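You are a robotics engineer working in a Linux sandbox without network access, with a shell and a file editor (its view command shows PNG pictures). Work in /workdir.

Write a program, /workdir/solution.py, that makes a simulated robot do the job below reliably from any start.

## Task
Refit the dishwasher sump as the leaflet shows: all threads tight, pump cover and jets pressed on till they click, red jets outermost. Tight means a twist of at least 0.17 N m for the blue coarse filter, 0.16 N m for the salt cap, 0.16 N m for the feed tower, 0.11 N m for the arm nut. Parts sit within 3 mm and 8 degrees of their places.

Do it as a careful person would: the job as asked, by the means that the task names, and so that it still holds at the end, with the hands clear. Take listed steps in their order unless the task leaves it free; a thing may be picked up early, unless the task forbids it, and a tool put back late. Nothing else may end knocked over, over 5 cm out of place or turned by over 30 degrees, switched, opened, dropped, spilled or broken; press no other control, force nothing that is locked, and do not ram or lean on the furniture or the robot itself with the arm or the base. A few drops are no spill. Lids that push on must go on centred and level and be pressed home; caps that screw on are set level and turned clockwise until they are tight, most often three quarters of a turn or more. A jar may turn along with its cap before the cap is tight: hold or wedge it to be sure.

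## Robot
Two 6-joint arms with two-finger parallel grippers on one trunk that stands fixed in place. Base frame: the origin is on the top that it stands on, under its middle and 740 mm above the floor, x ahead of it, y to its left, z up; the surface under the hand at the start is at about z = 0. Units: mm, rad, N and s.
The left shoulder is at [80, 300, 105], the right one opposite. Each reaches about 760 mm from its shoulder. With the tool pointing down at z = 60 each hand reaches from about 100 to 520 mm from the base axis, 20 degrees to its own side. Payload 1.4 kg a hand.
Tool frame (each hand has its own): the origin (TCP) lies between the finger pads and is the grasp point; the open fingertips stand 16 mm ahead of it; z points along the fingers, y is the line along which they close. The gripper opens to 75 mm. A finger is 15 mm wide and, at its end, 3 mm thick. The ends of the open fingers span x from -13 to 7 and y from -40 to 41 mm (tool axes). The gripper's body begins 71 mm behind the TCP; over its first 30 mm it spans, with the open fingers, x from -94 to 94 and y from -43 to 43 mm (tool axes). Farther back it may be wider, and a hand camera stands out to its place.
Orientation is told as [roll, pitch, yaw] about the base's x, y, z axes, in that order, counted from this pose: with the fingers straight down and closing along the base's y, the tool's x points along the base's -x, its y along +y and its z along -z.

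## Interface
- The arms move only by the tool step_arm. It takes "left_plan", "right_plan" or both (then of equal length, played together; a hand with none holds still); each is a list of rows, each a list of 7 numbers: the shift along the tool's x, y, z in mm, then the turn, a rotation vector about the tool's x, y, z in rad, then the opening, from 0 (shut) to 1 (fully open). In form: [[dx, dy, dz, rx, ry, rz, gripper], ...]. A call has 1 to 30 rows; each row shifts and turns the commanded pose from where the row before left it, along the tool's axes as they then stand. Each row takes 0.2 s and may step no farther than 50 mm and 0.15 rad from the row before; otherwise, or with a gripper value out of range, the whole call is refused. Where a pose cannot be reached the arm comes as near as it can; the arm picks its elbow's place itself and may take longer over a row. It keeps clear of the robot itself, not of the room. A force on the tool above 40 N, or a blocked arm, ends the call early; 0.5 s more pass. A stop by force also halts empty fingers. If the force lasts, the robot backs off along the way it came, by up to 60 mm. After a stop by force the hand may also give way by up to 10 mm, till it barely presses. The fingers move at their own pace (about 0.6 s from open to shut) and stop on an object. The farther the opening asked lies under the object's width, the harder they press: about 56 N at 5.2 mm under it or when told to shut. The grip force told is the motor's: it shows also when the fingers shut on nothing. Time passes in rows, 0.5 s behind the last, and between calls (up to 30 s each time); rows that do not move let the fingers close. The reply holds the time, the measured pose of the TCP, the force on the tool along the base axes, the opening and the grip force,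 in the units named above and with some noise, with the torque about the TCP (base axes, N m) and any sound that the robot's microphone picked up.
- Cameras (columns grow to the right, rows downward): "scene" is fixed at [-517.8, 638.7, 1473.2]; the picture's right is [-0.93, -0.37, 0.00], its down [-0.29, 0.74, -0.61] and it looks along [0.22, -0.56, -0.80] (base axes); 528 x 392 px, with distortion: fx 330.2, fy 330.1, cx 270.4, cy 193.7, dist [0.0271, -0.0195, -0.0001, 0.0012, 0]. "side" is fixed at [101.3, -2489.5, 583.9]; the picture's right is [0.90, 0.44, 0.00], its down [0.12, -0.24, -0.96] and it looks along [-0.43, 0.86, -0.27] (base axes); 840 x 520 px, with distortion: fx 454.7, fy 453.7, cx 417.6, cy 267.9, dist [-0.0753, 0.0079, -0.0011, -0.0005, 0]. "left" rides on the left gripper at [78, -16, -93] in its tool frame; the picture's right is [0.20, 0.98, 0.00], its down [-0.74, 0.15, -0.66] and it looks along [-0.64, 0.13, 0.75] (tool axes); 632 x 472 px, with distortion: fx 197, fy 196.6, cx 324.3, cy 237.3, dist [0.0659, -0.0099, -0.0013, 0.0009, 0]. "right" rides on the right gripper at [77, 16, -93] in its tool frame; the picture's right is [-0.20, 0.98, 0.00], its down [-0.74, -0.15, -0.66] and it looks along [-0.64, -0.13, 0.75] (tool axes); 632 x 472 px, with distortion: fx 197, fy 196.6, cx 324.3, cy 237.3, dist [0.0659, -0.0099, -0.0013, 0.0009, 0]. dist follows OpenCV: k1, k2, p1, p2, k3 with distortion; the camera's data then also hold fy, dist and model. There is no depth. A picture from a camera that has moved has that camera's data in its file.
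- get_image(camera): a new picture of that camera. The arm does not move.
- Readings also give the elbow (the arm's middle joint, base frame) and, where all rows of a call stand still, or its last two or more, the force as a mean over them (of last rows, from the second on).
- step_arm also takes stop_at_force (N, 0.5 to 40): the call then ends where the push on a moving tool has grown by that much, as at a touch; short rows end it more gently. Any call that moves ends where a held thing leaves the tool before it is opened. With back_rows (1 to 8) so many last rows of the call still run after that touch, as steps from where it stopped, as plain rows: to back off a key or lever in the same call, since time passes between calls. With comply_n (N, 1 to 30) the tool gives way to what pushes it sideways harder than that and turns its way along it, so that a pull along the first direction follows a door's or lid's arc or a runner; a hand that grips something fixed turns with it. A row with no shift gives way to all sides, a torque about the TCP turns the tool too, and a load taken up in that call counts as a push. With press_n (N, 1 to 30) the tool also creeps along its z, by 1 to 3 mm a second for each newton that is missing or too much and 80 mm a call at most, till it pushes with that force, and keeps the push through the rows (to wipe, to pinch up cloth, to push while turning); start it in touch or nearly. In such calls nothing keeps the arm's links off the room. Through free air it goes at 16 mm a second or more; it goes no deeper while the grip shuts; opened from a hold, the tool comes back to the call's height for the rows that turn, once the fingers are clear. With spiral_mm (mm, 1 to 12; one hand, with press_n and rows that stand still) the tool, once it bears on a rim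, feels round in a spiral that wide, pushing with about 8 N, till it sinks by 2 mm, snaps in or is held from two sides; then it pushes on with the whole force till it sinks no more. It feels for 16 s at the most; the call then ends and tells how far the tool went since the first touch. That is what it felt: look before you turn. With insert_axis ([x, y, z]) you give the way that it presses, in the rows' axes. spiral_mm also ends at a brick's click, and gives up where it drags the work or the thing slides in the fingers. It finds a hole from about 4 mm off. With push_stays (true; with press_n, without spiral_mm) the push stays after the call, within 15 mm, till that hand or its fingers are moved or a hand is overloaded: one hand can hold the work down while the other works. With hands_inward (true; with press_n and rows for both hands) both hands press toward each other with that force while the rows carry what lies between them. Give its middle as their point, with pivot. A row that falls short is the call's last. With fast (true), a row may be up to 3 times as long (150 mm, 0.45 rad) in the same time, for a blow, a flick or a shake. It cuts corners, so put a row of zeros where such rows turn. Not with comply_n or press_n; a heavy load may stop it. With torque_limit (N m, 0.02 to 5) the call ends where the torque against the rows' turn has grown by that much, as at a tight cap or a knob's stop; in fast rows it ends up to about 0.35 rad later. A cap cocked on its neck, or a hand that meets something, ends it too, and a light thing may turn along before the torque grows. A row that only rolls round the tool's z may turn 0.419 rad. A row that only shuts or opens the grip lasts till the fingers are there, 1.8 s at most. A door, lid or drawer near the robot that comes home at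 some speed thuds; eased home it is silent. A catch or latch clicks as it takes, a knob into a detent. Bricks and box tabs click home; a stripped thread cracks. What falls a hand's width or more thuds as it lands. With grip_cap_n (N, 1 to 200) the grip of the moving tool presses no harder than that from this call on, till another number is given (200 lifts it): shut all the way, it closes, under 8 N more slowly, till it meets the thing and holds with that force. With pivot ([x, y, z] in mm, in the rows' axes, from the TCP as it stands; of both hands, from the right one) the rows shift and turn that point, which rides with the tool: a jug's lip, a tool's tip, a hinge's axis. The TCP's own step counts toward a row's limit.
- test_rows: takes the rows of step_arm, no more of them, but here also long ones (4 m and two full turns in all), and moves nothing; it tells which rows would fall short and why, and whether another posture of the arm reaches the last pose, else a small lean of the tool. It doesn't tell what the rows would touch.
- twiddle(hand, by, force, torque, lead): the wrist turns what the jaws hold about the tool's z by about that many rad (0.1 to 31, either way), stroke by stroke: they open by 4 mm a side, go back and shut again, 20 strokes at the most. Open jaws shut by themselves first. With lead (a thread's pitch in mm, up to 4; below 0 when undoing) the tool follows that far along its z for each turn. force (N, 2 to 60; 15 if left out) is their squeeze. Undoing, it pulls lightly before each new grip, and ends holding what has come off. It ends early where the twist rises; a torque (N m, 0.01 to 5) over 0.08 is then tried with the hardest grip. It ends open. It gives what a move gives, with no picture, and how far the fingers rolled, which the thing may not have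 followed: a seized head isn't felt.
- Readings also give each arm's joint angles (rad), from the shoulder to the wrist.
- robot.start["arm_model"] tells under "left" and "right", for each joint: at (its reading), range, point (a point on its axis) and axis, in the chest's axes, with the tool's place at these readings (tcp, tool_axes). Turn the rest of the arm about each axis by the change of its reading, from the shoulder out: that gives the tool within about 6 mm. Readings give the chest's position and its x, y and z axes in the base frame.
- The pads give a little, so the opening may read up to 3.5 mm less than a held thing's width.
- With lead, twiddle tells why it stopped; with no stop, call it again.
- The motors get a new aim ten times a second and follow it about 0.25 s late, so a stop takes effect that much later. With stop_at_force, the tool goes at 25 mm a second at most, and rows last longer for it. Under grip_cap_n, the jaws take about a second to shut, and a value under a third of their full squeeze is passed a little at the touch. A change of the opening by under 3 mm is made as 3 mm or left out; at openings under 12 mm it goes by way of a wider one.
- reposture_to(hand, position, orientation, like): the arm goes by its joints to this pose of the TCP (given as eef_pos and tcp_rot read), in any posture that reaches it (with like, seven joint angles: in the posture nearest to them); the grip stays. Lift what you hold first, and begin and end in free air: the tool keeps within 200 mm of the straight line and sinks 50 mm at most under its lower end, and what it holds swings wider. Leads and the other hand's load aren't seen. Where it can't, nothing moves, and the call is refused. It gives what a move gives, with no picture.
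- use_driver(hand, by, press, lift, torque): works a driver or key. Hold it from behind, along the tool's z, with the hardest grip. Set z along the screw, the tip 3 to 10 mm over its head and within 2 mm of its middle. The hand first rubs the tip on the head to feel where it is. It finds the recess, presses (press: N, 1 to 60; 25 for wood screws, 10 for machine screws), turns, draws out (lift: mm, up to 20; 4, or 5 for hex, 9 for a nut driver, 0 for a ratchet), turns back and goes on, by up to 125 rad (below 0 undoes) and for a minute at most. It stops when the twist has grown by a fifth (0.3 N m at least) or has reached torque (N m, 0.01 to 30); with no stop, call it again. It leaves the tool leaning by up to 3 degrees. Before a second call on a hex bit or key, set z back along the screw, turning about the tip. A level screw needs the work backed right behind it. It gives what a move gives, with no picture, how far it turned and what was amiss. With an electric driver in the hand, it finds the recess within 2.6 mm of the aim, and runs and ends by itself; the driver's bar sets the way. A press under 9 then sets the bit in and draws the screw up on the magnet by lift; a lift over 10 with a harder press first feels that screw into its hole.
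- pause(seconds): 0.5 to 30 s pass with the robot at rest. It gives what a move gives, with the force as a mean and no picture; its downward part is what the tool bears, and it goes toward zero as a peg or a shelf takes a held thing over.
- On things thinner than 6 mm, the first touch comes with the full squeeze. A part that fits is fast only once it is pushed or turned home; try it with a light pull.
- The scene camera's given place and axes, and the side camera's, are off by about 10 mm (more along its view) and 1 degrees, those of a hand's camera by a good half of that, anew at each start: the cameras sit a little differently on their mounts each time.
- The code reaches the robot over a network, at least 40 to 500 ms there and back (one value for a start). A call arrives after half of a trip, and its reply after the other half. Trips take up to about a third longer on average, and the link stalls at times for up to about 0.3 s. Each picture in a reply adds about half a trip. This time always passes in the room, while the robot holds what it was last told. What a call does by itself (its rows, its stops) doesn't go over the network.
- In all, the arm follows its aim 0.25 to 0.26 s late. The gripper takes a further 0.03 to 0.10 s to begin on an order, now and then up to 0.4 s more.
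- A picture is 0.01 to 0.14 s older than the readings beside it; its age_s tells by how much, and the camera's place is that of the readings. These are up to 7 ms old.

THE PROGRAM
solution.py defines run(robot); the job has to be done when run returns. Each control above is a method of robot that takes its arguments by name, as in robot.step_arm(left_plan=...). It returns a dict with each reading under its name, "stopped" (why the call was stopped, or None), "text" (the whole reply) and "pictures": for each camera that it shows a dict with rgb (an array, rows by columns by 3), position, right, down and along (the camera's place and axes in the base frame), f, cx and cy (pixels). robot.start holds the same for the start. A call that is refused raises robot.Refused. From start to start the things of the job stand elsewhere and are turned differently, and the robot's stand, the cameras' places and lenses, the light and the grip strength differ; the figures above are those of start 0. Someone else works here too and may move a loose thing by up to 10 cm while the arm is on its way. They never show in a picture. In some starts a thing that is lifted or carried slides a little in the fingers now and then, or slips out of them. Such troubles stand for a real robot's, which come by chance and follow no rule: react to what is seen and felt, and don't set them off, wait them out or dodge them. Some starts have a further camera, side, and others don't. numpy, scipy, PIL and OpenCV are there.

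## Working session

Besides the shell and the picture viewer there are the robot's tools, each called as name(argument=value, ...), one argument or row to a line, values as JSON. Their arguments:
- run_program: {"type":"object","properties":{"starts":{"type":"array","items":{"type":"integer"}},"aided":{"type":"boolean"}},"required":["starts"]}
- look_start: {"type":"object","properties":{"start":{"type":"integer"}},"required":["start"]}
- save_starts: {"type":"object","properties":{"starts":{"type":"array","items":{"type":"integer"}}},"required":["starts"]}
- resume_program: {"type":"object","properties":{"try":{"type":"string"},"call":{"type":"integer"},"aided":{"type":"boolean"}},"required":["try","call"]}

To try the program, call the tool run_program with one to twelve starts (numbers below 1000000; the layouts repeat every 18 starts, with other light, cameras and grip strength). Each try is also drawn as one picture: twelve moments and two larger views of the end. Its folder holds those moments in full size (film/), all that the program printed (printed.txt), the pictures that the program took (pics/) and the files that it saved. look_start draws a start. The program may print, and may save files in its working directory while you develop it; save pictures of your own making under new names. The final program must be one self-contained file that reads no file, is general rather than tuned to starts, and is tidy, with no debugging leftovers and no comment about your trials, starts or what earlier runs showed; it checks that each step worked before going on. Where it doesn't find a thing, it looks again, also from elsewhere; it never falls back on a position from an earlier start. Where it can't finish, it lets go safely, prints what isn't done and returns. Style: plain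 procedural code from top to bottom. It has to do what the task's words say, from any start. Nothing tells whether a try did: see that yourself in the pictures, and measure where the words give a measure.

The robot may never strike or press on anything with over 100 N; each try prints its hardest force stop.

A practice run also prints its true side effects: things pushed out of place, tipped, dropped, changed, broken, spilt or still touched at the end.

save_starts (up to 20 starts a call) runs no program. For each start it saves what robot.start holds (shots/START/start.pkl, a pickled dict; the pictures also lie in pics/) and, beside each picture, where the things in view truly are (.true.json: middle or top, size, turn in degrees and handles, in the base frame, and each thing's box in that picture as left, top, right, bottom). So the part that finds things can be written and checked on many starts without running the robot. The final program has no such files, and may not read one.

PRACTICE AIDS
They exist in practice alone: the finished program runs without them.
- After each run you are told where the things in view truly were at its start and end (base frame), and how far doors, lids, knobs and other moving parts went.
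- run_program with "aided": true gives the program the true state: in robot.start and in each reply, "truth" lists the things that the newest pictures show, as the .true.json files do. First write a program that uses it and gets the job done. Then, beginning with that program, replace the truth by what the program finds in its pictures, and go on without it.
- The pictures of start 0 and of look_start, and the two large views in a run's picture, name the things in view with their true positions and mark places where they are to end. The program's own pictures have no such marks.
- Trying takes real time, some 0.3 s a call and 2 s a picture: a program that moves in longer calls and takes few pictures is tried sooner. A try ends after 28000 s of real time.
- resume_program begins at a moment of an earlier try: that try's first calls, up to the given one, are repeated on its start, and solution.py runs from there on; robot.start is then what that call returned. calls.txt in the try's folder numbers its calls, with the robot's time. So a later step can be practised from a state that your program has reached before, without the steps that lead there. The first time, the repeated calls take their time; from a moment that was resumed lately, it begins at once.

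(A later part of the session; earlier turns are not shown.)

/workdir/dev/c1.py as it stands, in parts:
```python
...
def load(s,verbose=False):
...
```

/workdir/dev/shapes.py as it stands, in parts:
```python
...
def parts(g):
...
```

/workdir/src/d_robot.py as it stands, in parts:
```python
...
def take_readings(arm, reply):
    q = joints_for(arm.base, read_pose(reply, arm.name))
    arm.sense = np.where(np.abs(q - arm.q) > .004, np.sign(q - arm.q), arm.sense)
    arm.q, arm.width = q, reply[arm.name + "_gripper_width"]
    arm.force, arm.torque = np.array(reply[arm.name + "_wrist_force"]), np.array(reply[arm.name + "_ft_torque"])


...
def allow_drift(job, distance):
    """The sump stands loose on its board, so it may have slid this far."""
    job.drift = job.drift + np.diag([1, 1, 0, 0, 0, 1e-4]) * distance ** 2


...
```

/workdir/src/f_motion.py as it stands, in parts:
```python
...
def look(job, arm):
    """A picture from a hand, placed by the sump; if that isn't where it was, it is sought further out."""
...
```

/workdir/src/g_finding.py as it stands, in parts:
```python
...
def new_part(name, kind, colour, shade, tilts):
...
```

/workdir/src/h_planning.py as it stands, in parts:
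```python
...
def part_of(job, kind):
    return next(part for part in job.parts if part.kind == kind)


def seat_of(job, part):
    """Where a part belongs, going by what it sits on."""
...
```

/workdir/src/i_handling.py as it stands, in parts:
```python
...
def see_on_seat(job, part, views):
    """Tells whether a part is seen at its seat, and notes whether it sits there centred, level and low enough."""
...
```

```bash
cd /workdir; sed -n 545,645p runs/015_start25/log.txt | cut -c1-220; cat dev/l1.py; cd dev; python l1.py | head -60
```

```text
  support [-0.5 -0.5 -0.6 0.4 -0.0 0.0] 0.37 101
  hover [0.4 1.2 15.8] 0.32 rim 14.40 bearing 8.60
    lower 8.81 [1.9 0.3 11.5] F [2.8 -2.6 3.3]
    wiggle 1 [1.4 -0.2 10.1] F [3.2 -1.8 6.3]
    lower 4.60 [2.3 0.6 11.4] F [2.4 -3.1 4.8]
    wiggle 2.50 [1.7 0.3 10.7] F [0.2 -0.6 5.9]
    lower 4.60 [2.5 0.8 11.0] F [2.8 -2.6 6.0]
    wiggle 4.50 [1.4 0.1 10.5] F [2.6 -1.5 5.8]
    lower 4.60 [2.7 1.2 10.9] F [0.6 -1.1 2.2]
    wiggle 2.50 [1.4 0.2 10.4] F [1.8 -0.5 5.4]
    lower 4.60 [2.5 1.0 11.1] F [2.1 -2.7 5.5]
    stroke 120.00 [-60.0 -59.2] tz 0.04 F [-0.7 -0.9 1.8] [0.6 -3.5 0.7] False
    sump 0 54 0.75 [1.5 -0.3 -0.6]
  support [0.0 0.0 0.0 0.0 0.0 0.0] 0.00 0
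  on seat snug [-1.1 -0.6 12.3] 0.51 free [-1.1 -4.7 10.2] 0.87 0.64 93
      #109 p147 seat 0.64: mine-true [-1.6 -4.6 -2.3] true [422.0, 60.0, 147.0] tilt 0 yaw -45.0 [137.0, 157.0]
SETBACK arm nut it does not sit on its seat
    sump 0 0 0.00 [1.5 -0.3 -0.6]
    sump 0 0 0.00 [1.5 -0.3 -0.6]
  support [0.0 0.0 0.0 0.0 0.0 0.0] 0.00 0
  on seat snug [0.7 -0.5 10.2] 0.44 free [1.4 -1.7 9.4] 2.61 0.45 177
      #110 p149 seat 0.44: mine-true [0.3 -0.4 -2.3] true [422.0, 60.0, 147.0] tilt 0 yaw -45.0 [137.0, 157.0]
    sump 0 43 0.53 [1.5 -0.3 -0.6]
  again [-0.1 -0.3 0.1] 0.59 92 0.03
      #111 p150 again 0.59: mine-true [0.1 -0.4 -2.2] true [422.0, 60.0, 147.0] tilt 0 yaw -45.0 [137.0, 157.0]
  grip left miss [0.1 -0.1 -0.8] width 28.50 30.60 F [0.6 -0.1 -0.1]
    stroke 240.00 [-60.0 -59.5] tz 0.04 F [-2.8 0.7 3.0] [0.1 0.3 -0.6] False
    stroke 360.00 [-60.0 -59.1] tz 0.08 F [-2.2 0.9 2.2] [0.2 -1.7 0.0] False
    stroke 480.00 [-60.0 -59.6] tz 0.03 F [-0.2 -0.4 5.0] [0.3 -0.4 -0.5] False
    stroke 600.00 [-60.0 -59.4] tz 0.12 F [-2.3 1.4 2.4] [0.1 -2.2 -0.9] False
    stroke 720.00 [-60.0 -58.9] tz 0.04 F [-0.9 -0.2 2.8] [-0.1 -1.1 -0.3] False
    stroke 840.00 [-60.0 -59.6] tz 0.06 F [-4.5 0.9 1.6] [0.5 -1.2 -1.1] False
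    stroke 960.00 [-60.0 -59.6] tz 0.05 F [-2.7 -0.6 1.7] [0.4 -2.1 -0.7] False
    stroke 1080.00 [-60.0 -59.3] tz 0.04 F [-1.2 -1.0 3.0] [0.1 -2.5 0.1] False
    stroke 1200.00 [-60.0 -59.6] tz 0.04 F [-2.4 -0.2 1.5] [0.4 -1.4 -1.8] False
    stroke 1320.00 [-60.0 -59.7] tz 0.09 F [-3.4 -0.9 1.3] [0.3 -2.3 -1.0] False
    stroke 1440.00 [-60.0 -59.5] tz 0.07 F [-2.6 0.2 1.6] [0.3 -2.1 -1.4] False
    stroke 1560.00 [-60.0 -59.5] tz 0.08 F [-3.1 -0.1 1.7] [0.2 -1.6 -1.6] False
    stroke 1680.00 [-60.0 -59.9] tz 0.05 F [-0.9 -0.9 4.0] [0.5 -2.5 -2.1] False
    stroke 1800.00 [-60.0 -59.5] tz 0.07 F [-3.5 0.2 2.8] [0.3 -2.1 -1.4] False
    stroke 1920.00 [-60.0 -59.6] tz 0.09 F [-3.2 0.3 3.6] [0.2 -2.6 -1.2] False
    stroke 2040.00 [-60.0 -59.5] tz 0.04 F [-3.6 -1.0 1.4] [0.5 -2.9 -1.7] False
  ! 709 t 1201.2 stopped in row 21 (left hand): the torque grew by the amount asked; the commanded pose is now the measured one
    stroke 2150.10 [-50.1 -50.1] tz -0.13 F [1.2 -0.7 3.1] [0.3 -3.6 -0.6] True
    stroke 2154.11 [-54.1 -52.5] tz 0.17 F [0.3 -1.7 1.2] [0.4 -2.3 -1.3] False
    stroke 2160.00 [-60.0 -58.0] tz 0.23 F [-2.5 -1.0 2.2] [-0.0 -2.3 -1.8] False
SETBACK arm nut the thread does not come up tight
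    sump 0 48 0.53 [1.5 -0.3 -0.6]
  again [-0.1 0.2 -0.5] 0.55 73 0.00
      #112 p151 again 0.55: mine-true [0.2 1.0 -1.2] true [422.0, 60.0, 135.0] tilt 0 yaw 80.0 [125.0, 145.0]
  grip left miss [0.3 -1.3 -0.2] width 28.80 30.60 F [0.4 -0.8 -0.3]
SETBACK arm nut the thread does not come up tight
    sump 0 46 0.51 [1.5 -0.3 -0.6]
  again [0.2 -0.2 -0.1] 0.56 72 0.00
      #113 p152 again 0.56: mine-true [0.5 0.9 -1.4] true [422.0, 60.0, 135.0] tilt 0 yaw 80.0 [125.0, 145.0]
  grip left miss [-0.6 -0.6 -0.5] width 28.80 30.60 F [1.9 -2.8 1.8]
SETBACK arm nut the thread does not come up tight
    sump 0 48 0.50 [1.5 -0.3 -0.6]
  again [0.1 0.3 -0.1] 0.56 72 0.00
      #114 p153 again 0.56: mine-true [0.6 1.1 -1.4] true [422.0, 60.0, 135.0] tilt 0 yaw 80.0 [125.0, 145.0]
  grip left miss [-0.4 -1.3 -0.4] width 28.80 30.60 F [-0.9 0.8 0.7]
SETBACK arm nut the thread does not come up tight
    sump 0 47 0.49 [1.5 -0.3 -0.6]
  again [0.2 -0.3 0.2] 0.56 72 0.01
      #115 p154 again 0.56: mine-true [0.7 0.8 -1.3] true [422.0, 60.0, 135.0] tilt 0 yaw 80.0 [125.0, 145.0]
  grip left miss [-0.1 0.1 -1.4] width 28.80 30.60 F [1.2 -2.1 1.0]
SETBACK arm nut the thread does not come up tight
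    sump 0 44 0.49 [1.5 -0.3 -0.6]
  again [-0.2 0.6 -0.1] 0.60 72 0.00
      #116 p155 again 0.60: mine-true [0.6 1.4 -1.4] true [422.0, 60.0, 135.0] tilt 0 yaw 80.0 [125.0, 145.0]
  grip left miss [-0.7 -0.2 -1.7] width 28.80 30.60 F [2.0 -0.4 0.2]
SETBACK arm nut the thread does not come up tight
    sump 0 47 0.49 [1.5 -0.3 -0.6]
  again [0.3 -0.4 0.5] 0.54 72 0.00
      #117 p156 again 0.54: mine-true [0.8 1.0 -0.9] true [422.0, 60.0, 135.0] tilt 0 yaw 80.0 [125.0, 145.0]
  grip left miss [-0.9 -1.3 -1.3] width 28.80 30.60 F [1.8 -2.4 0.7]
SETBACK arm nut the thread does not come up tight
    sump 0 45 0.49 [1.5 -0.3 -0.6]
  again [-0.4 0.2 -0.6] 0.53 72 0.00
      #118 p157 again 0.53: mine-true [0.4 1.3 -1.4] true [422.0, 60.0, 135.0] tilt 0 yaw 80.0 [125.0, 145.0]
  grip left miss [0.0 -0.4 -0.5] width 28.80 30.60 F [0.7 -0.3 1.2]
SETBACK arm nut the thread does not come up tight
    sump 0 47 0.50 [1.5 -0.3 -0.6]
  again [0.4 -0.4 0.1] 0.59 72 0.00
      #119 p158 again 0.59: mine-true [0.8 0.9 -1.3] true [422.0, 60.0, 135.0] tilt 0 yaw 80.0 [125.0, 145.0]
  grip left miss [-1.6 0.3 -2.1] width 28.80 30.60 F [2.2 -2.2 -0.3]
SETBACK arm nut the thread does not come up tight
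    sump 0 45 0.52 [1.5 -0.3 -0.6]
  again [-0.4 0.4 -0.3] 0.59 72 0.00
      #120 p159 again 0.59: mine-true [0.5 1.2 -1.6] true [422.0, 60.0, 135.0] tilt 0 yaw 80.0 [125.0, 145.0]
  grip left miss [0.3 -0.5 -1.7] width 28.80 30.60 F [1.8 -1.7 1.0]
SETBACK arm nut the thread does not come up tight
Traceback (most recent call last):
  File "/workdir/src/j_job.py", line 12, in install
    (fasten if part.seated else bring)(job, part)
    ~~~~~~~~~~~~~~~~~~~~~~~~~~~~~~~~~~^^^^^^^^^^^
  File "/workdir/src/i_handling.py", line 386, in fasten
    tighten(job, arm, P, span)
    ~~~~~~~^^^^^^^^^^^^^^^^^^^
  File "/workdir/src/i_handling.py", line 293, in tighten
    raise Setback("the thread does not come up tight")
import json,glob,numpy as np,pickle,os
sh={'pump impeller':'imp','flat sieve':'sv','fine filter':'ff','salt strainer':'str','spray arm':'arm','pump cover':'cov','blue coarse filter':'bl','salt cap':'cap','feed tower':'tw','arm nut':'nut','red jet':'R','green jet':'G','yellow bearing ring':'ring'}
A={}
for s in range(18):
    th={}
    for f in glob.glob(f'../shots/{s}/pics/*.true.json'):
        for t in json.load(open(f))['things']: th[t['name'],tuple(t['centre'])]=t
    if os.path.exists(f'../runs/006_start{s}/things.pkl'):
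        for t in pickle.load(open(f'../runs/006_start{s}/things.pkl','rb')):
            if not any(k[0]==t['name'] and np.linalg.norm(np.subtract(k[1],t['centre']))<6 for k in th): th[t['name'],tuple(t['centre'])]=t
    A[s]=list(th.values())
    su=([t['centre'] for t in A[s] if t['name']=='dishwasher sump']+[[0,0]])[0]
    print(s,'S%d,%d'%tuple(su[:2]),' '.join('%s%d,%d%s'%(sh[t['name']],*t['centre'][:2],'/%d'%t['tilt'] if t['tilt']>3 else '') for t in sorted(A[s],key=lambda t:t['name']) if t['name'] in sh and 'ring' not in t['name']))
pickle.dump(A,open('layouts.pkl','wb'))
0 S400,10 nut179,157 bl325,415 tw318,303/91 ff470,400 sv433,245 G449,-273 G324,-235 cov283,-309 imp161,-72 R482,-201 R529,-340/180 cap392,-378 str317,-173 arm246,10
1 S400,-40 nut195,244 bl322,345 tw335,194/91 ff475,325 sv433,195 G491,-470 G434,-440 cov222,-213 imp201,-411/27 R386,-218 R382,-426 cap455,-359 str343,-255 arm148,-7
2 S400,160 nut181,375 bl323,541 tw356,422/91 ff409,556 sv457,384 G461,-196 G306,-180 cov194,-142/15 imp172,42 R497,-106 R389,-16 cap442,-273/16 str301,-32 arm246,160
3 S400,60 nut280,345 bl488,473 tw347,349/91 ff355,427 sv457,352 G419,-218 G306,-320 cov188,-228/13 imp242,-329 R415,-136 R412,-368 cap479,-262 str362,-157 arm186,78
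4 S400,60 nut152,355 bl292,372 tw464,452/87 ff354,471 sv433,295 G432,-329 G495,-369/90 cov227,-273 imp238,-107 R530,-158/134 R482,-253 cap322,-280 str375,-127 arm245,97
5 S400,160 nut162,392 bl377,517 tw532,716/91 ff515,441/24 sv341,406 G523,-206/134 G298,-76 cov272,-220 imp172,-58 R458,-14 R392,-139 cap426,-273/16 str343,-55 arm219,177
6 S400,60 nut223,247 bl420,446 tw327,281/91 ff330,525/90 sv433,295 G409,-182 G388,-411/90 cov273,-188 imp156,-79 R493,-130 R441,-342 cap296,-312 str343,-155 arm246,60
7 S400,60 nut148,312 bl294,459 tw502,470/80 ff403,390 sv433,295 G401,-170 G298,-175 cov172,-84 imp162,85 R456,-105 R410,-378/134 cap479,-350 str399,-123 arm246,60
8 S400,-40 nut194,211 bl343,351 tw333,215 ff473,318 sv433,195 G485,-388 cov248,-25 imp154,20 R428,-210 R483,-324 cap326,-355 str373,-219 arm166,-316
9 S400,60 bl326,473 tw333,315 ff436,492/21 sv432,308 G348,-209 G411,-251 cov251,-193 imp171,58 R492,-158 R404,-298 cap507,-357/15 str348,-116 arm246,60
10 S0,0 nut182,459 bl462,396 tw343,475/91 ff327,572 sv445,534 G477,-269 G353,-252 cov279,-157 imp150,-11 R514,-42 R377,-209 cap437,-201 str313,-36 arm230,127
11 S400,10 nut251,356 bl332,401 tw418,417/91 ff438,355 sv433,245 G501,-372 G355,-245 cov229,-345 imp249,-175 R392,-170 R297,-272 cap360,-336 str343,-205 arm203,67/17
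12 S400,160 nut170,335 bl301,487 tw333,415 ff358,622/90 sv433,395 G343,-143 G413,-86 cov218,-155 imp177,23 R451,-48 R313,-218 cap509,-234/24 str343,-55 arm246,160
13 S350,-40 nut125,241 bl356,295 tw265,385/80 ff417,393/20 sv383,195 G349,-261 G443,-287 cov117,-167 imp150,-410/26 R398,-230 R425,-443 cap295,-331 str286,-232 arm196,-40
14 S400,110 nut198,356/23 bl393,569/82 tw295,435/91 ff494,446 sv433,345 G396,-297 G532,-308/134 cov162,-203 imp177,9 R412,-86 R515,-233/90 cap424,-206 str479,-79 arm246,110
15 S0,0 nut194,382 bl345,581/82 tw320,457/91 ff440,488 sv433,345 G400,-254 cov168,-132 R404,-102 R515,-117/90 cap409,-175 str350,-93 arm246,110
16 S400,260 nut176,508 bl403,705/82 tw331,593/91 ff521,641/18 sv433,495 G482,2 G407,-168 cov194,-74/16 imp203,-3/32 R521,49/90 R416,-101 cap344,-11 str450,64 arm217,317
17 S400,260 nut171,590 bl437,704/82 tw364,678/80 ff337,604 sv433,495 G404,-52 G515,-74 cov188,-79/13 imp252,22 R471,71 R427,-155 cap290,-105 str356,43 arm204,225/23
```

```bash
cd /workdir; cat > tmp/resume.txt <<'E'
/workdir/runs/015_start25/job568.pkl 717
for arm in job.arms.values(): take_readings(arm,start); arm.aim=arm.q; arm.aim_checks=0; arm.opening=arm.width
nut=part_of(job,'nut'); nut.T=seat_of(job,nut).T; nut.seated=nut.fast=True
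job.__dict__.setdefault('origin',None); allow_drift(job,1.5)
see_on_seat(job,nut,[look(job,job.arms['left'])]); nut.seated=True
E
cat solution.py; cd dev; python - <<'E'
from harness import *
j=pickle.load(open('/workdir/runs/015_start25/job568.pkl','rb'))
print(j.__dict__.keys()); print(j.arms['left'].__dict__.keys())
for p in j.parts: print(p.name,p.seated,p.fast,p.score,None if p.T is None else p.T[:3,3])
print(set(new_part(*PARTS[0]).__dict__)-set(j.parts[0].__dict__))
E
```

```text
import os; os.environ['OPENBLAS_NUM_THREADS']='1'; os.environ['OMP_NUM_THREADS']='1'
import sys; sys.path.insert(0,'/workdir/dev')
from harness import run
dict_keys(['arms', 'parts', 'sump', 'board', 'drift', 'clicks', 'origin'])
dict_keys(['name', 'side', 'base', 'q', 'aim', 'aim_checks', 'sense', 'opening', 'width', 'errors', 'cov', 'seen_q', 'mount', 'grey', 'load', 'held', 'force', 'torque'])
flat sieve True True 1.0 [383.3 141.5  34.7]
salt strainer True True 1.0 [434.6 -41.   35. ]
impeller True True 1.0 [347.1   7.8  34.3]
fine filter True True 1.0 [383.  142.   34.2]
pump cover True True 1.0 [347.1   7.3  34.7]
salt cap True True 1.0 [434.9 -40.9  33.5]
coarse filter True True 1.0 [382.9 141.9  34.8]
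feed tower True True 1.0 [421.9  59.2  34.2]
bearing ring True True 1.0 [423.8  59.1  94.7]
spray arm True True 1.0 [420.8  59.5 106.2]
arm nut False False 0.6705896645418435 [145.4 311.4   0.4]
green jet False False 0.8008547684294461 [ 399.9 -170.9   11.2]
green jet False False 0.7817681900574288 [ 296.2 -176.2   11.3]
red jet False False 0.766937559887212 [ 455.  -105.7   10.9]
red jet False False 0.579050066122011 [ 408.7 -382.6    5.4]
{'checked'}
```

resume_program(
  try="015_start25",
  call=717,
  aided=true,
)

```text
start 25: the program ran to its end; ended at 1729 s after 385 calls; force stops 0; side effects: none; picture: runs/016_start25/film.png
truly, at the start (base frame, mm): pump impeller middle [162.0, 85.0, 14.0], turned -43.0 degrees; flat sieve middle [433.0, 295.0, 19.0], turned -90.0 degrees; fine filter middle [403.0, 390.0, 32.0], turned -173.0 degrees; salt strainer middle [399.0, -123.0, 24.0], turned -135.0 degrees; spray arm middle [246.0, 60.0, 24.0], turned -90.0 degrees; pump cover middle [172.0, -84.0, 17.0], turned 2.0 degrees; blue coarse filter middle [294.0, 459.0, 37.0], turned -37.0 degrees; salt cap middle [479.0, -350.0, 27.0], turned -159.0 degrees; feed tower middle [502.0, 470.0, 27.0], turned 47.0 degrees; arm nut middle [148.0, 312.0, 10.0], turned 9.0 degrees; red jet middle [456.0, -105.0, 20.0], turned 26.0 degrees; green jet middle [401.0, -170.0, 20.0], turned -90.0 degrees; red jet middle [410.0, -378.0, 9.0], turned -36.0 degrees; dishwasher sump middle [400.0, 60.0, 32.0], turned -90.0 degrees; red tea towel middle [366.0, -531.0, 25.0], its own corners [[510.0, -547.0, 1.0], [363.0, -467.0, 3.0], [269.0, -610.0, 1.0], [381.0, -602.0, 1.0]], 21% lying open; beige work board middle [358.0, 60.0, 11.0], turned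 -90.0 degrees
truly, at the end (base frame, mm): pump impeller middle [375.0, -40.0, 48.0], turned -47.0 degrees; flat sieve middle [437.0, 84.0, 43.0], turned -131.0 degrees; fine filter middle [437.0, 84.0, 56.0], turned 122.0 degrees; salt strainer middle [450.0, -105.0, 47.0], turned -144.0 degrees; spray arm middle [458.0, -5.0, 118.0], turned -66.0 degrees; pump cover middle [375.0, -39.0, 51.0], turned 11.0 degrees; blue coarse filter middle [436.0, 84.0, 63.0], turned -51.0 degrees; salt cap middle [450.0, -105.0, 50.0], turned -66.0 degrees; feed tower middle [458.0, -4.0, 87.0], turned 127.0 degrees; arm nut middle [458.0, -4.0, 135.0], turned 74.0 degrees; green jet middle [486.0, -67.0, 131.0], turned -32.0 degrees; green jet middle [430.0, 58.0, 131.0], turned -171.0 degrees; red jet middle [410.0, -378.0, 9.0], turned -36.0 degrees; red tea towel middle [366.0, -531.0, 25.0], its own corners [[510.0, -547.0, 1.0], [363.0, -467.0, 3.0], [269.0, -610.0, 1.0], [381.0, -602.0, 1.0]], 21% lying open
green jet: it cannot be fitted as it is held
green jet: it does not sit on its seat
green jet: it has caught on its seat
green jet: it has caught on its seat
green jet: it has caught on its seat
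green jet: it does not sit on its seat
green jet: it has caught on its seat
green jet: it has caught on its seat
green jet: it does not sit on its seat
green jet: it does not sit on its seat
green jet: it has caught on its seat
Stopped: too many setbacks
Not done: green jet, red jet, red jet
```

```bash
cd /workdir; cut -c1-230 runs/016_start25/log.txt | grep -v "^    sump 0 [0-9]* 0.[5-9]" | head -150
```

```text
  support [-1.1 -0.3 -0.7 -0.1 -0.6 13.1] 0.45 296 18
      #1 p1 support 0.45: mine-true [-2.1 -0.7 -1.5] true [423.0, 60.0, 119.0] tilt 0 yaw -78.0 [106.0, 131.0]
  on seat snug [0.4 -0.2 -0.5] 0.60 free [0.2 -0.3 -0.7] 2.64 0.65 90 miss 0.47
      #2 p1 seat 0.60: mine-true [-0.8 -0.8 -0.4] true [422.0, 60.0, 135.0] tilt 0 yaw 80.0 [125.0, 145.0]
KEEP 718
PART flat sieve call 718 t 1212.30 wall 2.19 cpu 2.54 MB 100
KEEP 718
PART salt strainer call 718 t 1212.30 wall 2.20 cpu 2.54 MB 100
KEEP 718
PART impeller call 718 t 1212.30 wall 2.20 cpu 2.54 MB 100
KEEP 718
PART fine filter call 718 t 1212.30 wall 2.20 cpu 2.54 MB 100
KEEP 718
PART pump cover call 718 t 1212.30 wall 2.20 cpu 2.55 MB 100
KEEP 718
PART salt cap call 718 t 1212.30 wall 2.20 cpu 2.55 MB 100
KEEP 718
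PART coarse filter call 718 t 1212.30 wall 2.21 cpu 2.55 MB 100
KEEP 718
PART feed tower call 718 t 1212.30 wall 2.21 cpu 2.55 MB 100
KEEP 718
PART bearing ring call 718 t 1212.30 wall 2.21 cpu 2.55 MB 100
KEEP 718
PART spray arm call 718 t 1212.30 wall 2.21 cpu 2.56 MB 100
KEEP 718
PART arm nut call 718 t 1212.30 wall 2.21 cpu 2.56 MB 100
KEEP 718
PART spray arm call 718 t 1212.30 wall 2.22 cpu 2.56 MB 100
  straighten left -0.42 -12.81 [392.1 182.2 141.2]
  again [0.7 0.8 0.6] 0.48 267 0.56
      #3 p2 again 0.48: mine-true [-1.4 0.1 -0.9] true [423.0, 60.0, 119.0] tilt 0 yaw -78.0 [106.0, 131.0]
  grip left miss [-0.3 -0.3 0.6] width 6.70 7.60 F [0.8 -1.2 -0.3]
  support [-1.4 -0.0 -0.6 0.0 -0.2 -0.0] 0.53 57 2
      #4 p3 support 0.53: mine-true [-1.5 -0.4 -0.7] true [422.0, 60.0, 87.0] tilt 0 yaw 139.0 [35.0, 139.0]
  on seat snug [0.2 0.6 -0.4] 0.48 free [4.7 -0.3 -0.2] 9.71 0.53 266 miss 0.61
      #5 p3 seat 0.48: mine-true [-1.5 0.2 -1.2] true [422.0, 60.0, 119.0] tilt 0 yaw -91.0 [106.0, 131.0]
PART green jet call 727 t 1224.60 wall 20.55 cpu 4.44 MB 131
  inspect [399.9 -170.9 20.2] right ((0.76 [399.0 -171.3 21.1] 0.11) (0.76 [399.0 -171.3 21.1] 0.10) (0.76 [399.0 -171.3 21.1] 0.10) (0.75 [399.1 -171.3 21.0] 0.16))
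      #6 p5 inspect 0.76: mine-true [-3.0 -0.7 1.1] true [401.0, -170.0, 20.0] tilt 0 yaw -90.0 [11.0, 29.0]
      #7 p5 inspect 0.76: mine-true [-3.0 -0.7 1.1] true [401.0, -170.0, 20.0] tilt 0 yaw -90.0 [11.0, 29.0]
  plan right 2.68 lean 25.00 15.80 joints (0.36 0.13 2.07 0.46 -0.06 -0.07) False
  again [1.1 1.2 -0.3] 0.74 69 0.84
      #8 p6 again 0.74: mine-true [-1.9 0.5 0.8] true [401.0, -170.0, 20.0] tilt 0 yaw -90.0 [11.0, 29.0]
  again [-0.5 -0.6 -0.3] 0.64 80 0.76
      #9 p7 again 0.64: mine-true [-2.4 -0.1 0.5] true [401.0, -170.0, 20.0] tilt 0 yaw -90.0 [11.0, 29.0]
  grip right miss [0.2 -0.5 -1.6] width 14.40 15.80 F [0.1 -0.2 0.9]
  load [0.3 0.4 -1.3 -0.6 1.0 0.3] 0.58 57 y 0.39
      #10 p8 load 0.58: mine-true [-2.4 -0.7 1.0] true [392.0, -173.0, 57.0] tilt 1 yaw -90.0 [47.0, 66.0]
SETBACK green jet it cannot be fitted as it is held
  load [0.0 0.2 0.1 -0.2 0.4 0.1] 0.58 56 y 0.58
      #11 p9 load 0.58: mine-true [-2.5 -1.0 1.5] true [383.0, -176.0, 94.0] tilt 1 yaw -90.0 [85.0, 103.0]
  put down [399.5 -170.7 11.5] 0.29 2.35
  load [-0.2 0.0 0.4 -0.3 0.2 0.1] 0.63 57 y 0.60
      #12 p10 load 0.63: mine-true [-2.6 0.6 0.9] true [396.0, -173.0, 43.0] tilt 1 yaw -89.0 [34.0, 53.0]
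    lower -3.75 [-0.8 -0.6 -0.5] F [0.1 -0.6 5.4]
  inspect [398.8 -171.5 20.1] right ((0.75 [398.7 -172.1 20.2] 0.09) (0.75 [398.7 -172.1 20.2] 0.09) (0.75 [398.7 -172.1 20.2] 0.08) (0.75 [398.7 -172.1 20.2] 0.09))
      #13 p12 inspect 0.75: mine-true [-2.4 -0.2 0.2] true [400.0, -171.0, 20.0] tilt 0 yaw -89.0 [11.0, 29.0]
      #14 p12 inspect 0.75: mine-true [-2.4 -0.2 0.2] true [400.0, -171.0, 20.0] tilt 0 yaw -89.0 [11.0, 29.0]
  plan right 2.70 lean 25.00 15.80 joints (0.38 0.13 2.07 0.46 0.04 0.13) False
  again [0.8 1.2 0.1] 0.77 68 0.81
      #15 p13 again 0.77: mine-true [-1.5 1.1 0.3] true [400.0, -171.0, 20.0] tilt 0 yaw -89.0 [11.0, 29.0]
  again [0.1 -1.4 -0.2] 0.64 80 0.68
      #16 p14 again 0.64: mine-true [-1.4 -0.3 0.1] true [400.0, -171.0, 20.0] tilt 0 yaw -89.0 [11.0, 29.0]
  grip right miss [1.3 -0.4 1.1] width 14.70 15.80 F [-0.5 0.2 0.1]
  load [-0.3 0.2 -1.2 0.2 1.2 -0.1] 0.66 60 y 0.25
      #17 p15 load 0.66: mine-true [-2.6 0.9 1.1] true [392.0, -173.0, 58.0] tilt 0 yaw -88.0 [49.0, 67.0]
  load [0.2 -0.1 -0.3 0.1 -0.1 -0.1] 0.61 60 y 0.18
      #18 p16 load 0.61: mine-true [-3.6 0.0 -0.5] true [423.0, -9.0, 151.0] tilt 1 yaw -60.0 [142.0, 160.0]
  support [-3.5 1.9 -0.6 0.1 -0.4 0.7] 0.54 314 18
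      #19 p16 support 0.54: mine-true [-3.5 1.5 -1.4] true [422.0, 60.0, 119.0] tilt 0 yaw -91.0 [106.0, 131.0]
  hover [0.3 -0.3 11.0] 0.29 rim 8.80 bearing 4.00
    lower 3.95 [0.3 -0.7 6.3] F [0.9 1.3 1.7]
    lower 0.00 [1.2 -0.4 5.3] F [1.5 0.7 1.0]
    wiggle 1 [-3.2 -2.0 -1.2] F [3.0 1.5 4.7]
    press 9 [-3.9 -2.1 -2.9] F [1.5 1.5 7.2] 0
    press 14 [-5.7 -3.3 -5.1] F [-2.0 -0.5 10.8] 0
  ! 770 t 1278.1 heard: snap
    press 19 [-5.3 -3.9 -7.1] F [-0.2 -0.1 14.5] 1
  support [-2.7 0.7 -0.6 0.0 -0.4 -3.0] 0.55 270 2
      #20 p17 support 0.55: mine-true [-2.7 0.3 -1.3] true [422.0, 60.0, 119.0] tilt 0 yaw -93.0 [106.0, 131.0]
  on seat snug [0.2 -0.1 0.7] 0.76 free [0.4 0.0 0.2] 1.81 0.77 72 miss 0.20
      #21 p17 seat 0.76: mine-true [-2.6 0.2 -0.2] true [418.0, -8.0, 131.0] tilt 0 yaw -59.0 [122.0, 140.0]
KEEP 774
PART spray arm call 774 t 1282.00 wall 134.99 cpu 13.43 MB 144
PART green jet call 774 t 1282.00 wall 134.99 cpu 13.43 MB 144
  inspect [296.3 -176.2 20.3] right ((0.71 [295.2 -176.6 22.9] 0.26) (0.71 [295.2 -176.6 22.9] 0.25) (0.71 [295.2 -176.6 22.9] 0.25) (0.70 [295.2 -176.7 22.9] 0.29))
      #22 p19 inspect 0.71: mine-true [-3.8 -0.7 2.9] true [298.0, -175.0, 20.0] tilt 0 yaw 155.0 [11.0, 29.0]
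      #23 p19 inspect 0.71: mine-true [-3.8 -0.7 2.9] true [298.0, -175.0, 20.0] tilt 0 yaw 155.0 [11.0, 29.0]
  plan left 2.68 lean 25.00 15.80 joints (-1.13 0.80 1.05 0.81 -0.02 -0.06) False
  again [1.6 2.0 -1.8] 0.60 64 0.69
      #24 p20 again 0.60: mine-true [-2.3 1.3 0.8] true [298.0, -175.0, 20.0] tilt 0 yaw 155.0 [11.0, 29.0]
  again [1.7 -1.1 -0.8] 0.55 68 0.54
      #25 p21 again 0.55: mine-true [-0.6 0.2 0.0] true [298.0, -175.0, 20.0] tilt 0 yaw 155.0 [11.0, 29.0]
  grip left miss [-0.8 -0.3 -0.4] width 14.70 15.80 F [-0.3 0.4 -0.7]
  load [-1.3 -0.4 0.9 0.6 1.3 -0.3] 0.57 50 y -0.44
      #26 p22 load 0.57: mine-true [0.1 -0.8 0.2] true [295.0, -167.0, 56.0] tilt 1 yaw 154.0 [47.0, 65.0]
  load [-0.3 -0.1 0.6 0.5 1.4 -0.3] 0.57 51 y -0.49
      #27 p23 load 0.57: mine-true [1.7 -1.0 -2.1] true [424.0, 128.0, 151.0] tilt 2 yaw -174.0 [142.0, 160.0]
  support [-2.5 0.9 -0.6 -0.1 -0.2 -0.2] 0.48 266 18
      #28 p23 support 0.48: mine-true [-2.5 0.6 -1.3] true [422.0, 60.0, 119.0] tilt 0 yaw -93.0 [106.0, 131.0]
  hover [-0.4 0.5 11.7] 0.24 rim 8.80 bearing 4.00
    lower 4.71 [1.1 -0.3 5.6] F [1.9 -1.2 1.4]
    lower 0.00 [2.8 -0.9 4.3] F [0.7 -0.6 3.7]
    press 9 [0.9 -0.5 2.4] F [1.4 0.1 8.6] 0
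    press 14 [-1.2 -0.2 0.3] F [-0.7 1.2 9.3] 0
    press 19 [-1.7 0.5 -0.2] F [-0.9 0.2 15.6] 0
    press 24 [-3.9 0.9 -3.3] F [0.8 -1.4 20.7] 0
    press 30 [-9.2 5.2 -14.4] F [1.5 -1.2 20.5] 0
  support [-2.0 0.5 -0.4 -0.0 -0.1 0.9] 0.48 234 18
      #29 p24 support 0.48: mine-true [-3.0 1.1 -1.1] true [423.0, 59.0, 119.0] tilt 0 yaw -93.0 [106.0, 131.0]
  on seat snug [-0.5 -0.9 4.7] 0.35 free [-4.3 -4.8 9.6] 25.63 0.57 65 miss 6.96
      #30 p24 seat 0.57: mine-true [43.8 53.0 96.1] true [379.0, 70.0, 43.0] tilt 90 yaw -15.0 [32.0, 54.0]
  support [-2.3 -0.2 -0.5 0.1 -0.1 -0.0] 0.47 241 18
      #31 p26 support 0.47: mine-true [-3.2 0.3 -1.3] true [423.0, 59.0, 119.0] tilt 0 yaw -93.0 [106.0, 131.0]
  on seat snug [-0.5 -0.3 6.0] 0.24 free [2.1 7.7 6.7] 8.30 0.27 132 miss 1.19
      #32 p26 seat 0.24: mine-true [43.5 57.1 93.3] true [379.0, 70.0, 43.0] tilt 90 yaw -15.0 [32.0, 54.0]
SETBACK green jet it does not sit on its seat
  support [-2.0 -0.5 -0.1 0.1 -0.3 0.0] 0.46 234 18
      #33 p28 support 0.46: mine-true [-3.0 0.1 -0.8] true [423.0, 59.0, 119.0] tilt 0 yaw -93.0 [106.0, 131.0]
  on seat snug [-0.0 -0.2 -0.2] 0.24 free [-3.4 -3.0 6.3] 30.53 0.28 107 miss 0.22
      #34 p28 seat 0.24: mine-true [44.2 57.0 87.6] true [379.0, 70.0, 43.0] tilt 90 yaw -15.0 [32.0, 54.0]
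  inspect [423.6 122.1 139.1] left ((0.28 [499.9 89.0 44.2] 47.32) (0.19 [502.3 89.9 46.0] 35.78) (0.12 [501.8 89.8 41.9] 48.52) (0.11 [529.4 53.7 20.1] 19.99))
      #35 p28 inspect 0.28: mine-true [120.1 19.8 1.2] true [379.0, 70.0, 43.0] tilt 90 yaw -15.0 [32.0, 54.0]
      #36 p28 inspect 0.28: mine-true [120.1 19.8 1.2] true [379.0, 70.0, 43.0] tilt 90 yaw -15.0 [32.0, 54.0]
  inspect [377.5 67.3 43.9] right ((0.55 [376.8 69.0 42.8] 90.31) (0.55 [378.8 70.3 41.5] 90.06) (0.50 [377.7 70.8 41.5] 89.88) (0.50 [377.7 69.9 41.9] 90.07))
      #37 p30 inspect 0.55: mine-true [-2.7 -0.5 -0.2] true [379.0, 70.0, 43.0] tilt 90 yaw -15.0 [32.0, 54.0]
      #38 p30 inspect 0.55: mine-true [-2.7 -0.5 -0.2] true [379.0, 70.0, 43.0] tilt 90 yaw -15.0 [32.0, 54.0]
  plan right 9.81 lean 180.00 18.00 joints (1.02 0.46 1.64 0.44 0.56 0.73) True
  again [1.4 1.4 -0.1] 0.55 71 0.81
      #39 p31 again 0.55: mine-true [-0.7 0.8 -0.4] true [379.0, 70.0, 43.0] tilt 90 yaw -15.0 [32.0, 54.0]
  again [-0.2 -0.6 0.4] 0.61 82 0.53
      #40 p32 again 0.61: mine-true [-1.1 0.3 0.4] true [379.0, 70.0, 43.0] tilt 90 yaw -15.0 [32.0, 54.0]
  grip right miss [-1.7 0.6 -1.6] width 19.20 18.00 F [-0.5 0.1 0.9]
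  load [-1.6 1.0 -0.3 -0.9 -0.1 1.6] 0.61 54 y -7.98
      #41 p33 load 0.61: mine-true [0.1 1.1 0.4] true [364.0, 64.0, 79.0] tilt 88 yaw -12.0 [68.0, 91.0]
  put down [255.2 63.5 18.9] 90.00 1.55
  load [0.2 -0.0 -0.3 -0.5 -0.0 0.7] 0.60 54 y -7.98
      #42 p34 load 0.60: mine-true [-1.7 0.8 0.5] true [251.0, 69.0, 48.0] tilt 103 yaw 30.0 [37.0, 59.0]
    lower -1.62 [0.2 0.9 1.4] F [1.7 1.2 2.5]
  inspect [249.2 70.7 18.9] right ((0.69 [249.9 68.6 19.9] 90.12) (0.69 [249.9 68.6 19.9] 90.09) (0.69 [249.8 68.6 19.9] 90.10) (0.69 [249.8 68.6 20.0] 90.21))
      #43 p36 inspect 0.69: mine-true [-1.4 1.3 0.9] true [252.0, 68.0, 19.0] tilt 90 yaw 33.0 [9.0, 28.0]
      #44 p36 inspect 0.69: mine-true [-1.4 1.3 0.9] true [252.0, 68.0, 19.0] tilt 90 yaw 33.0 [9.0, 28.0]
  plan left 3.59 lean -45.00 15.80 joints (-0.86 -0.38 2.66 0.03 0.11 0.10) False
  again [-0.1 -1.0 -1.0] 0.69 60 0.60
      #45 p37 again 0.69: mine-true [-1.6 0.4 -0.1] true [252.0, 68.0, 19.0] tilt 90 yaw 33.0 [9.0, 28.0]
    sump 0 94 0.48 [0.5 -0.3 -0.8]
  again [1.5 -1.3 -0.9] 0.70 58 0.34
      #46 p38 again 0.70: mine-true [-0.3 -0.9 -0.5] true [252.0, 68.0, 19.0] tilt 90 yaw 33.0 [9.0, 28.0]
  grip left miss [1.0 0.1 -0.5] width 14.70 15.80 F [-0.7 0.9 0.1]
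    sump 0 104 0.48 [0.6 -0.2 -0.8]
```

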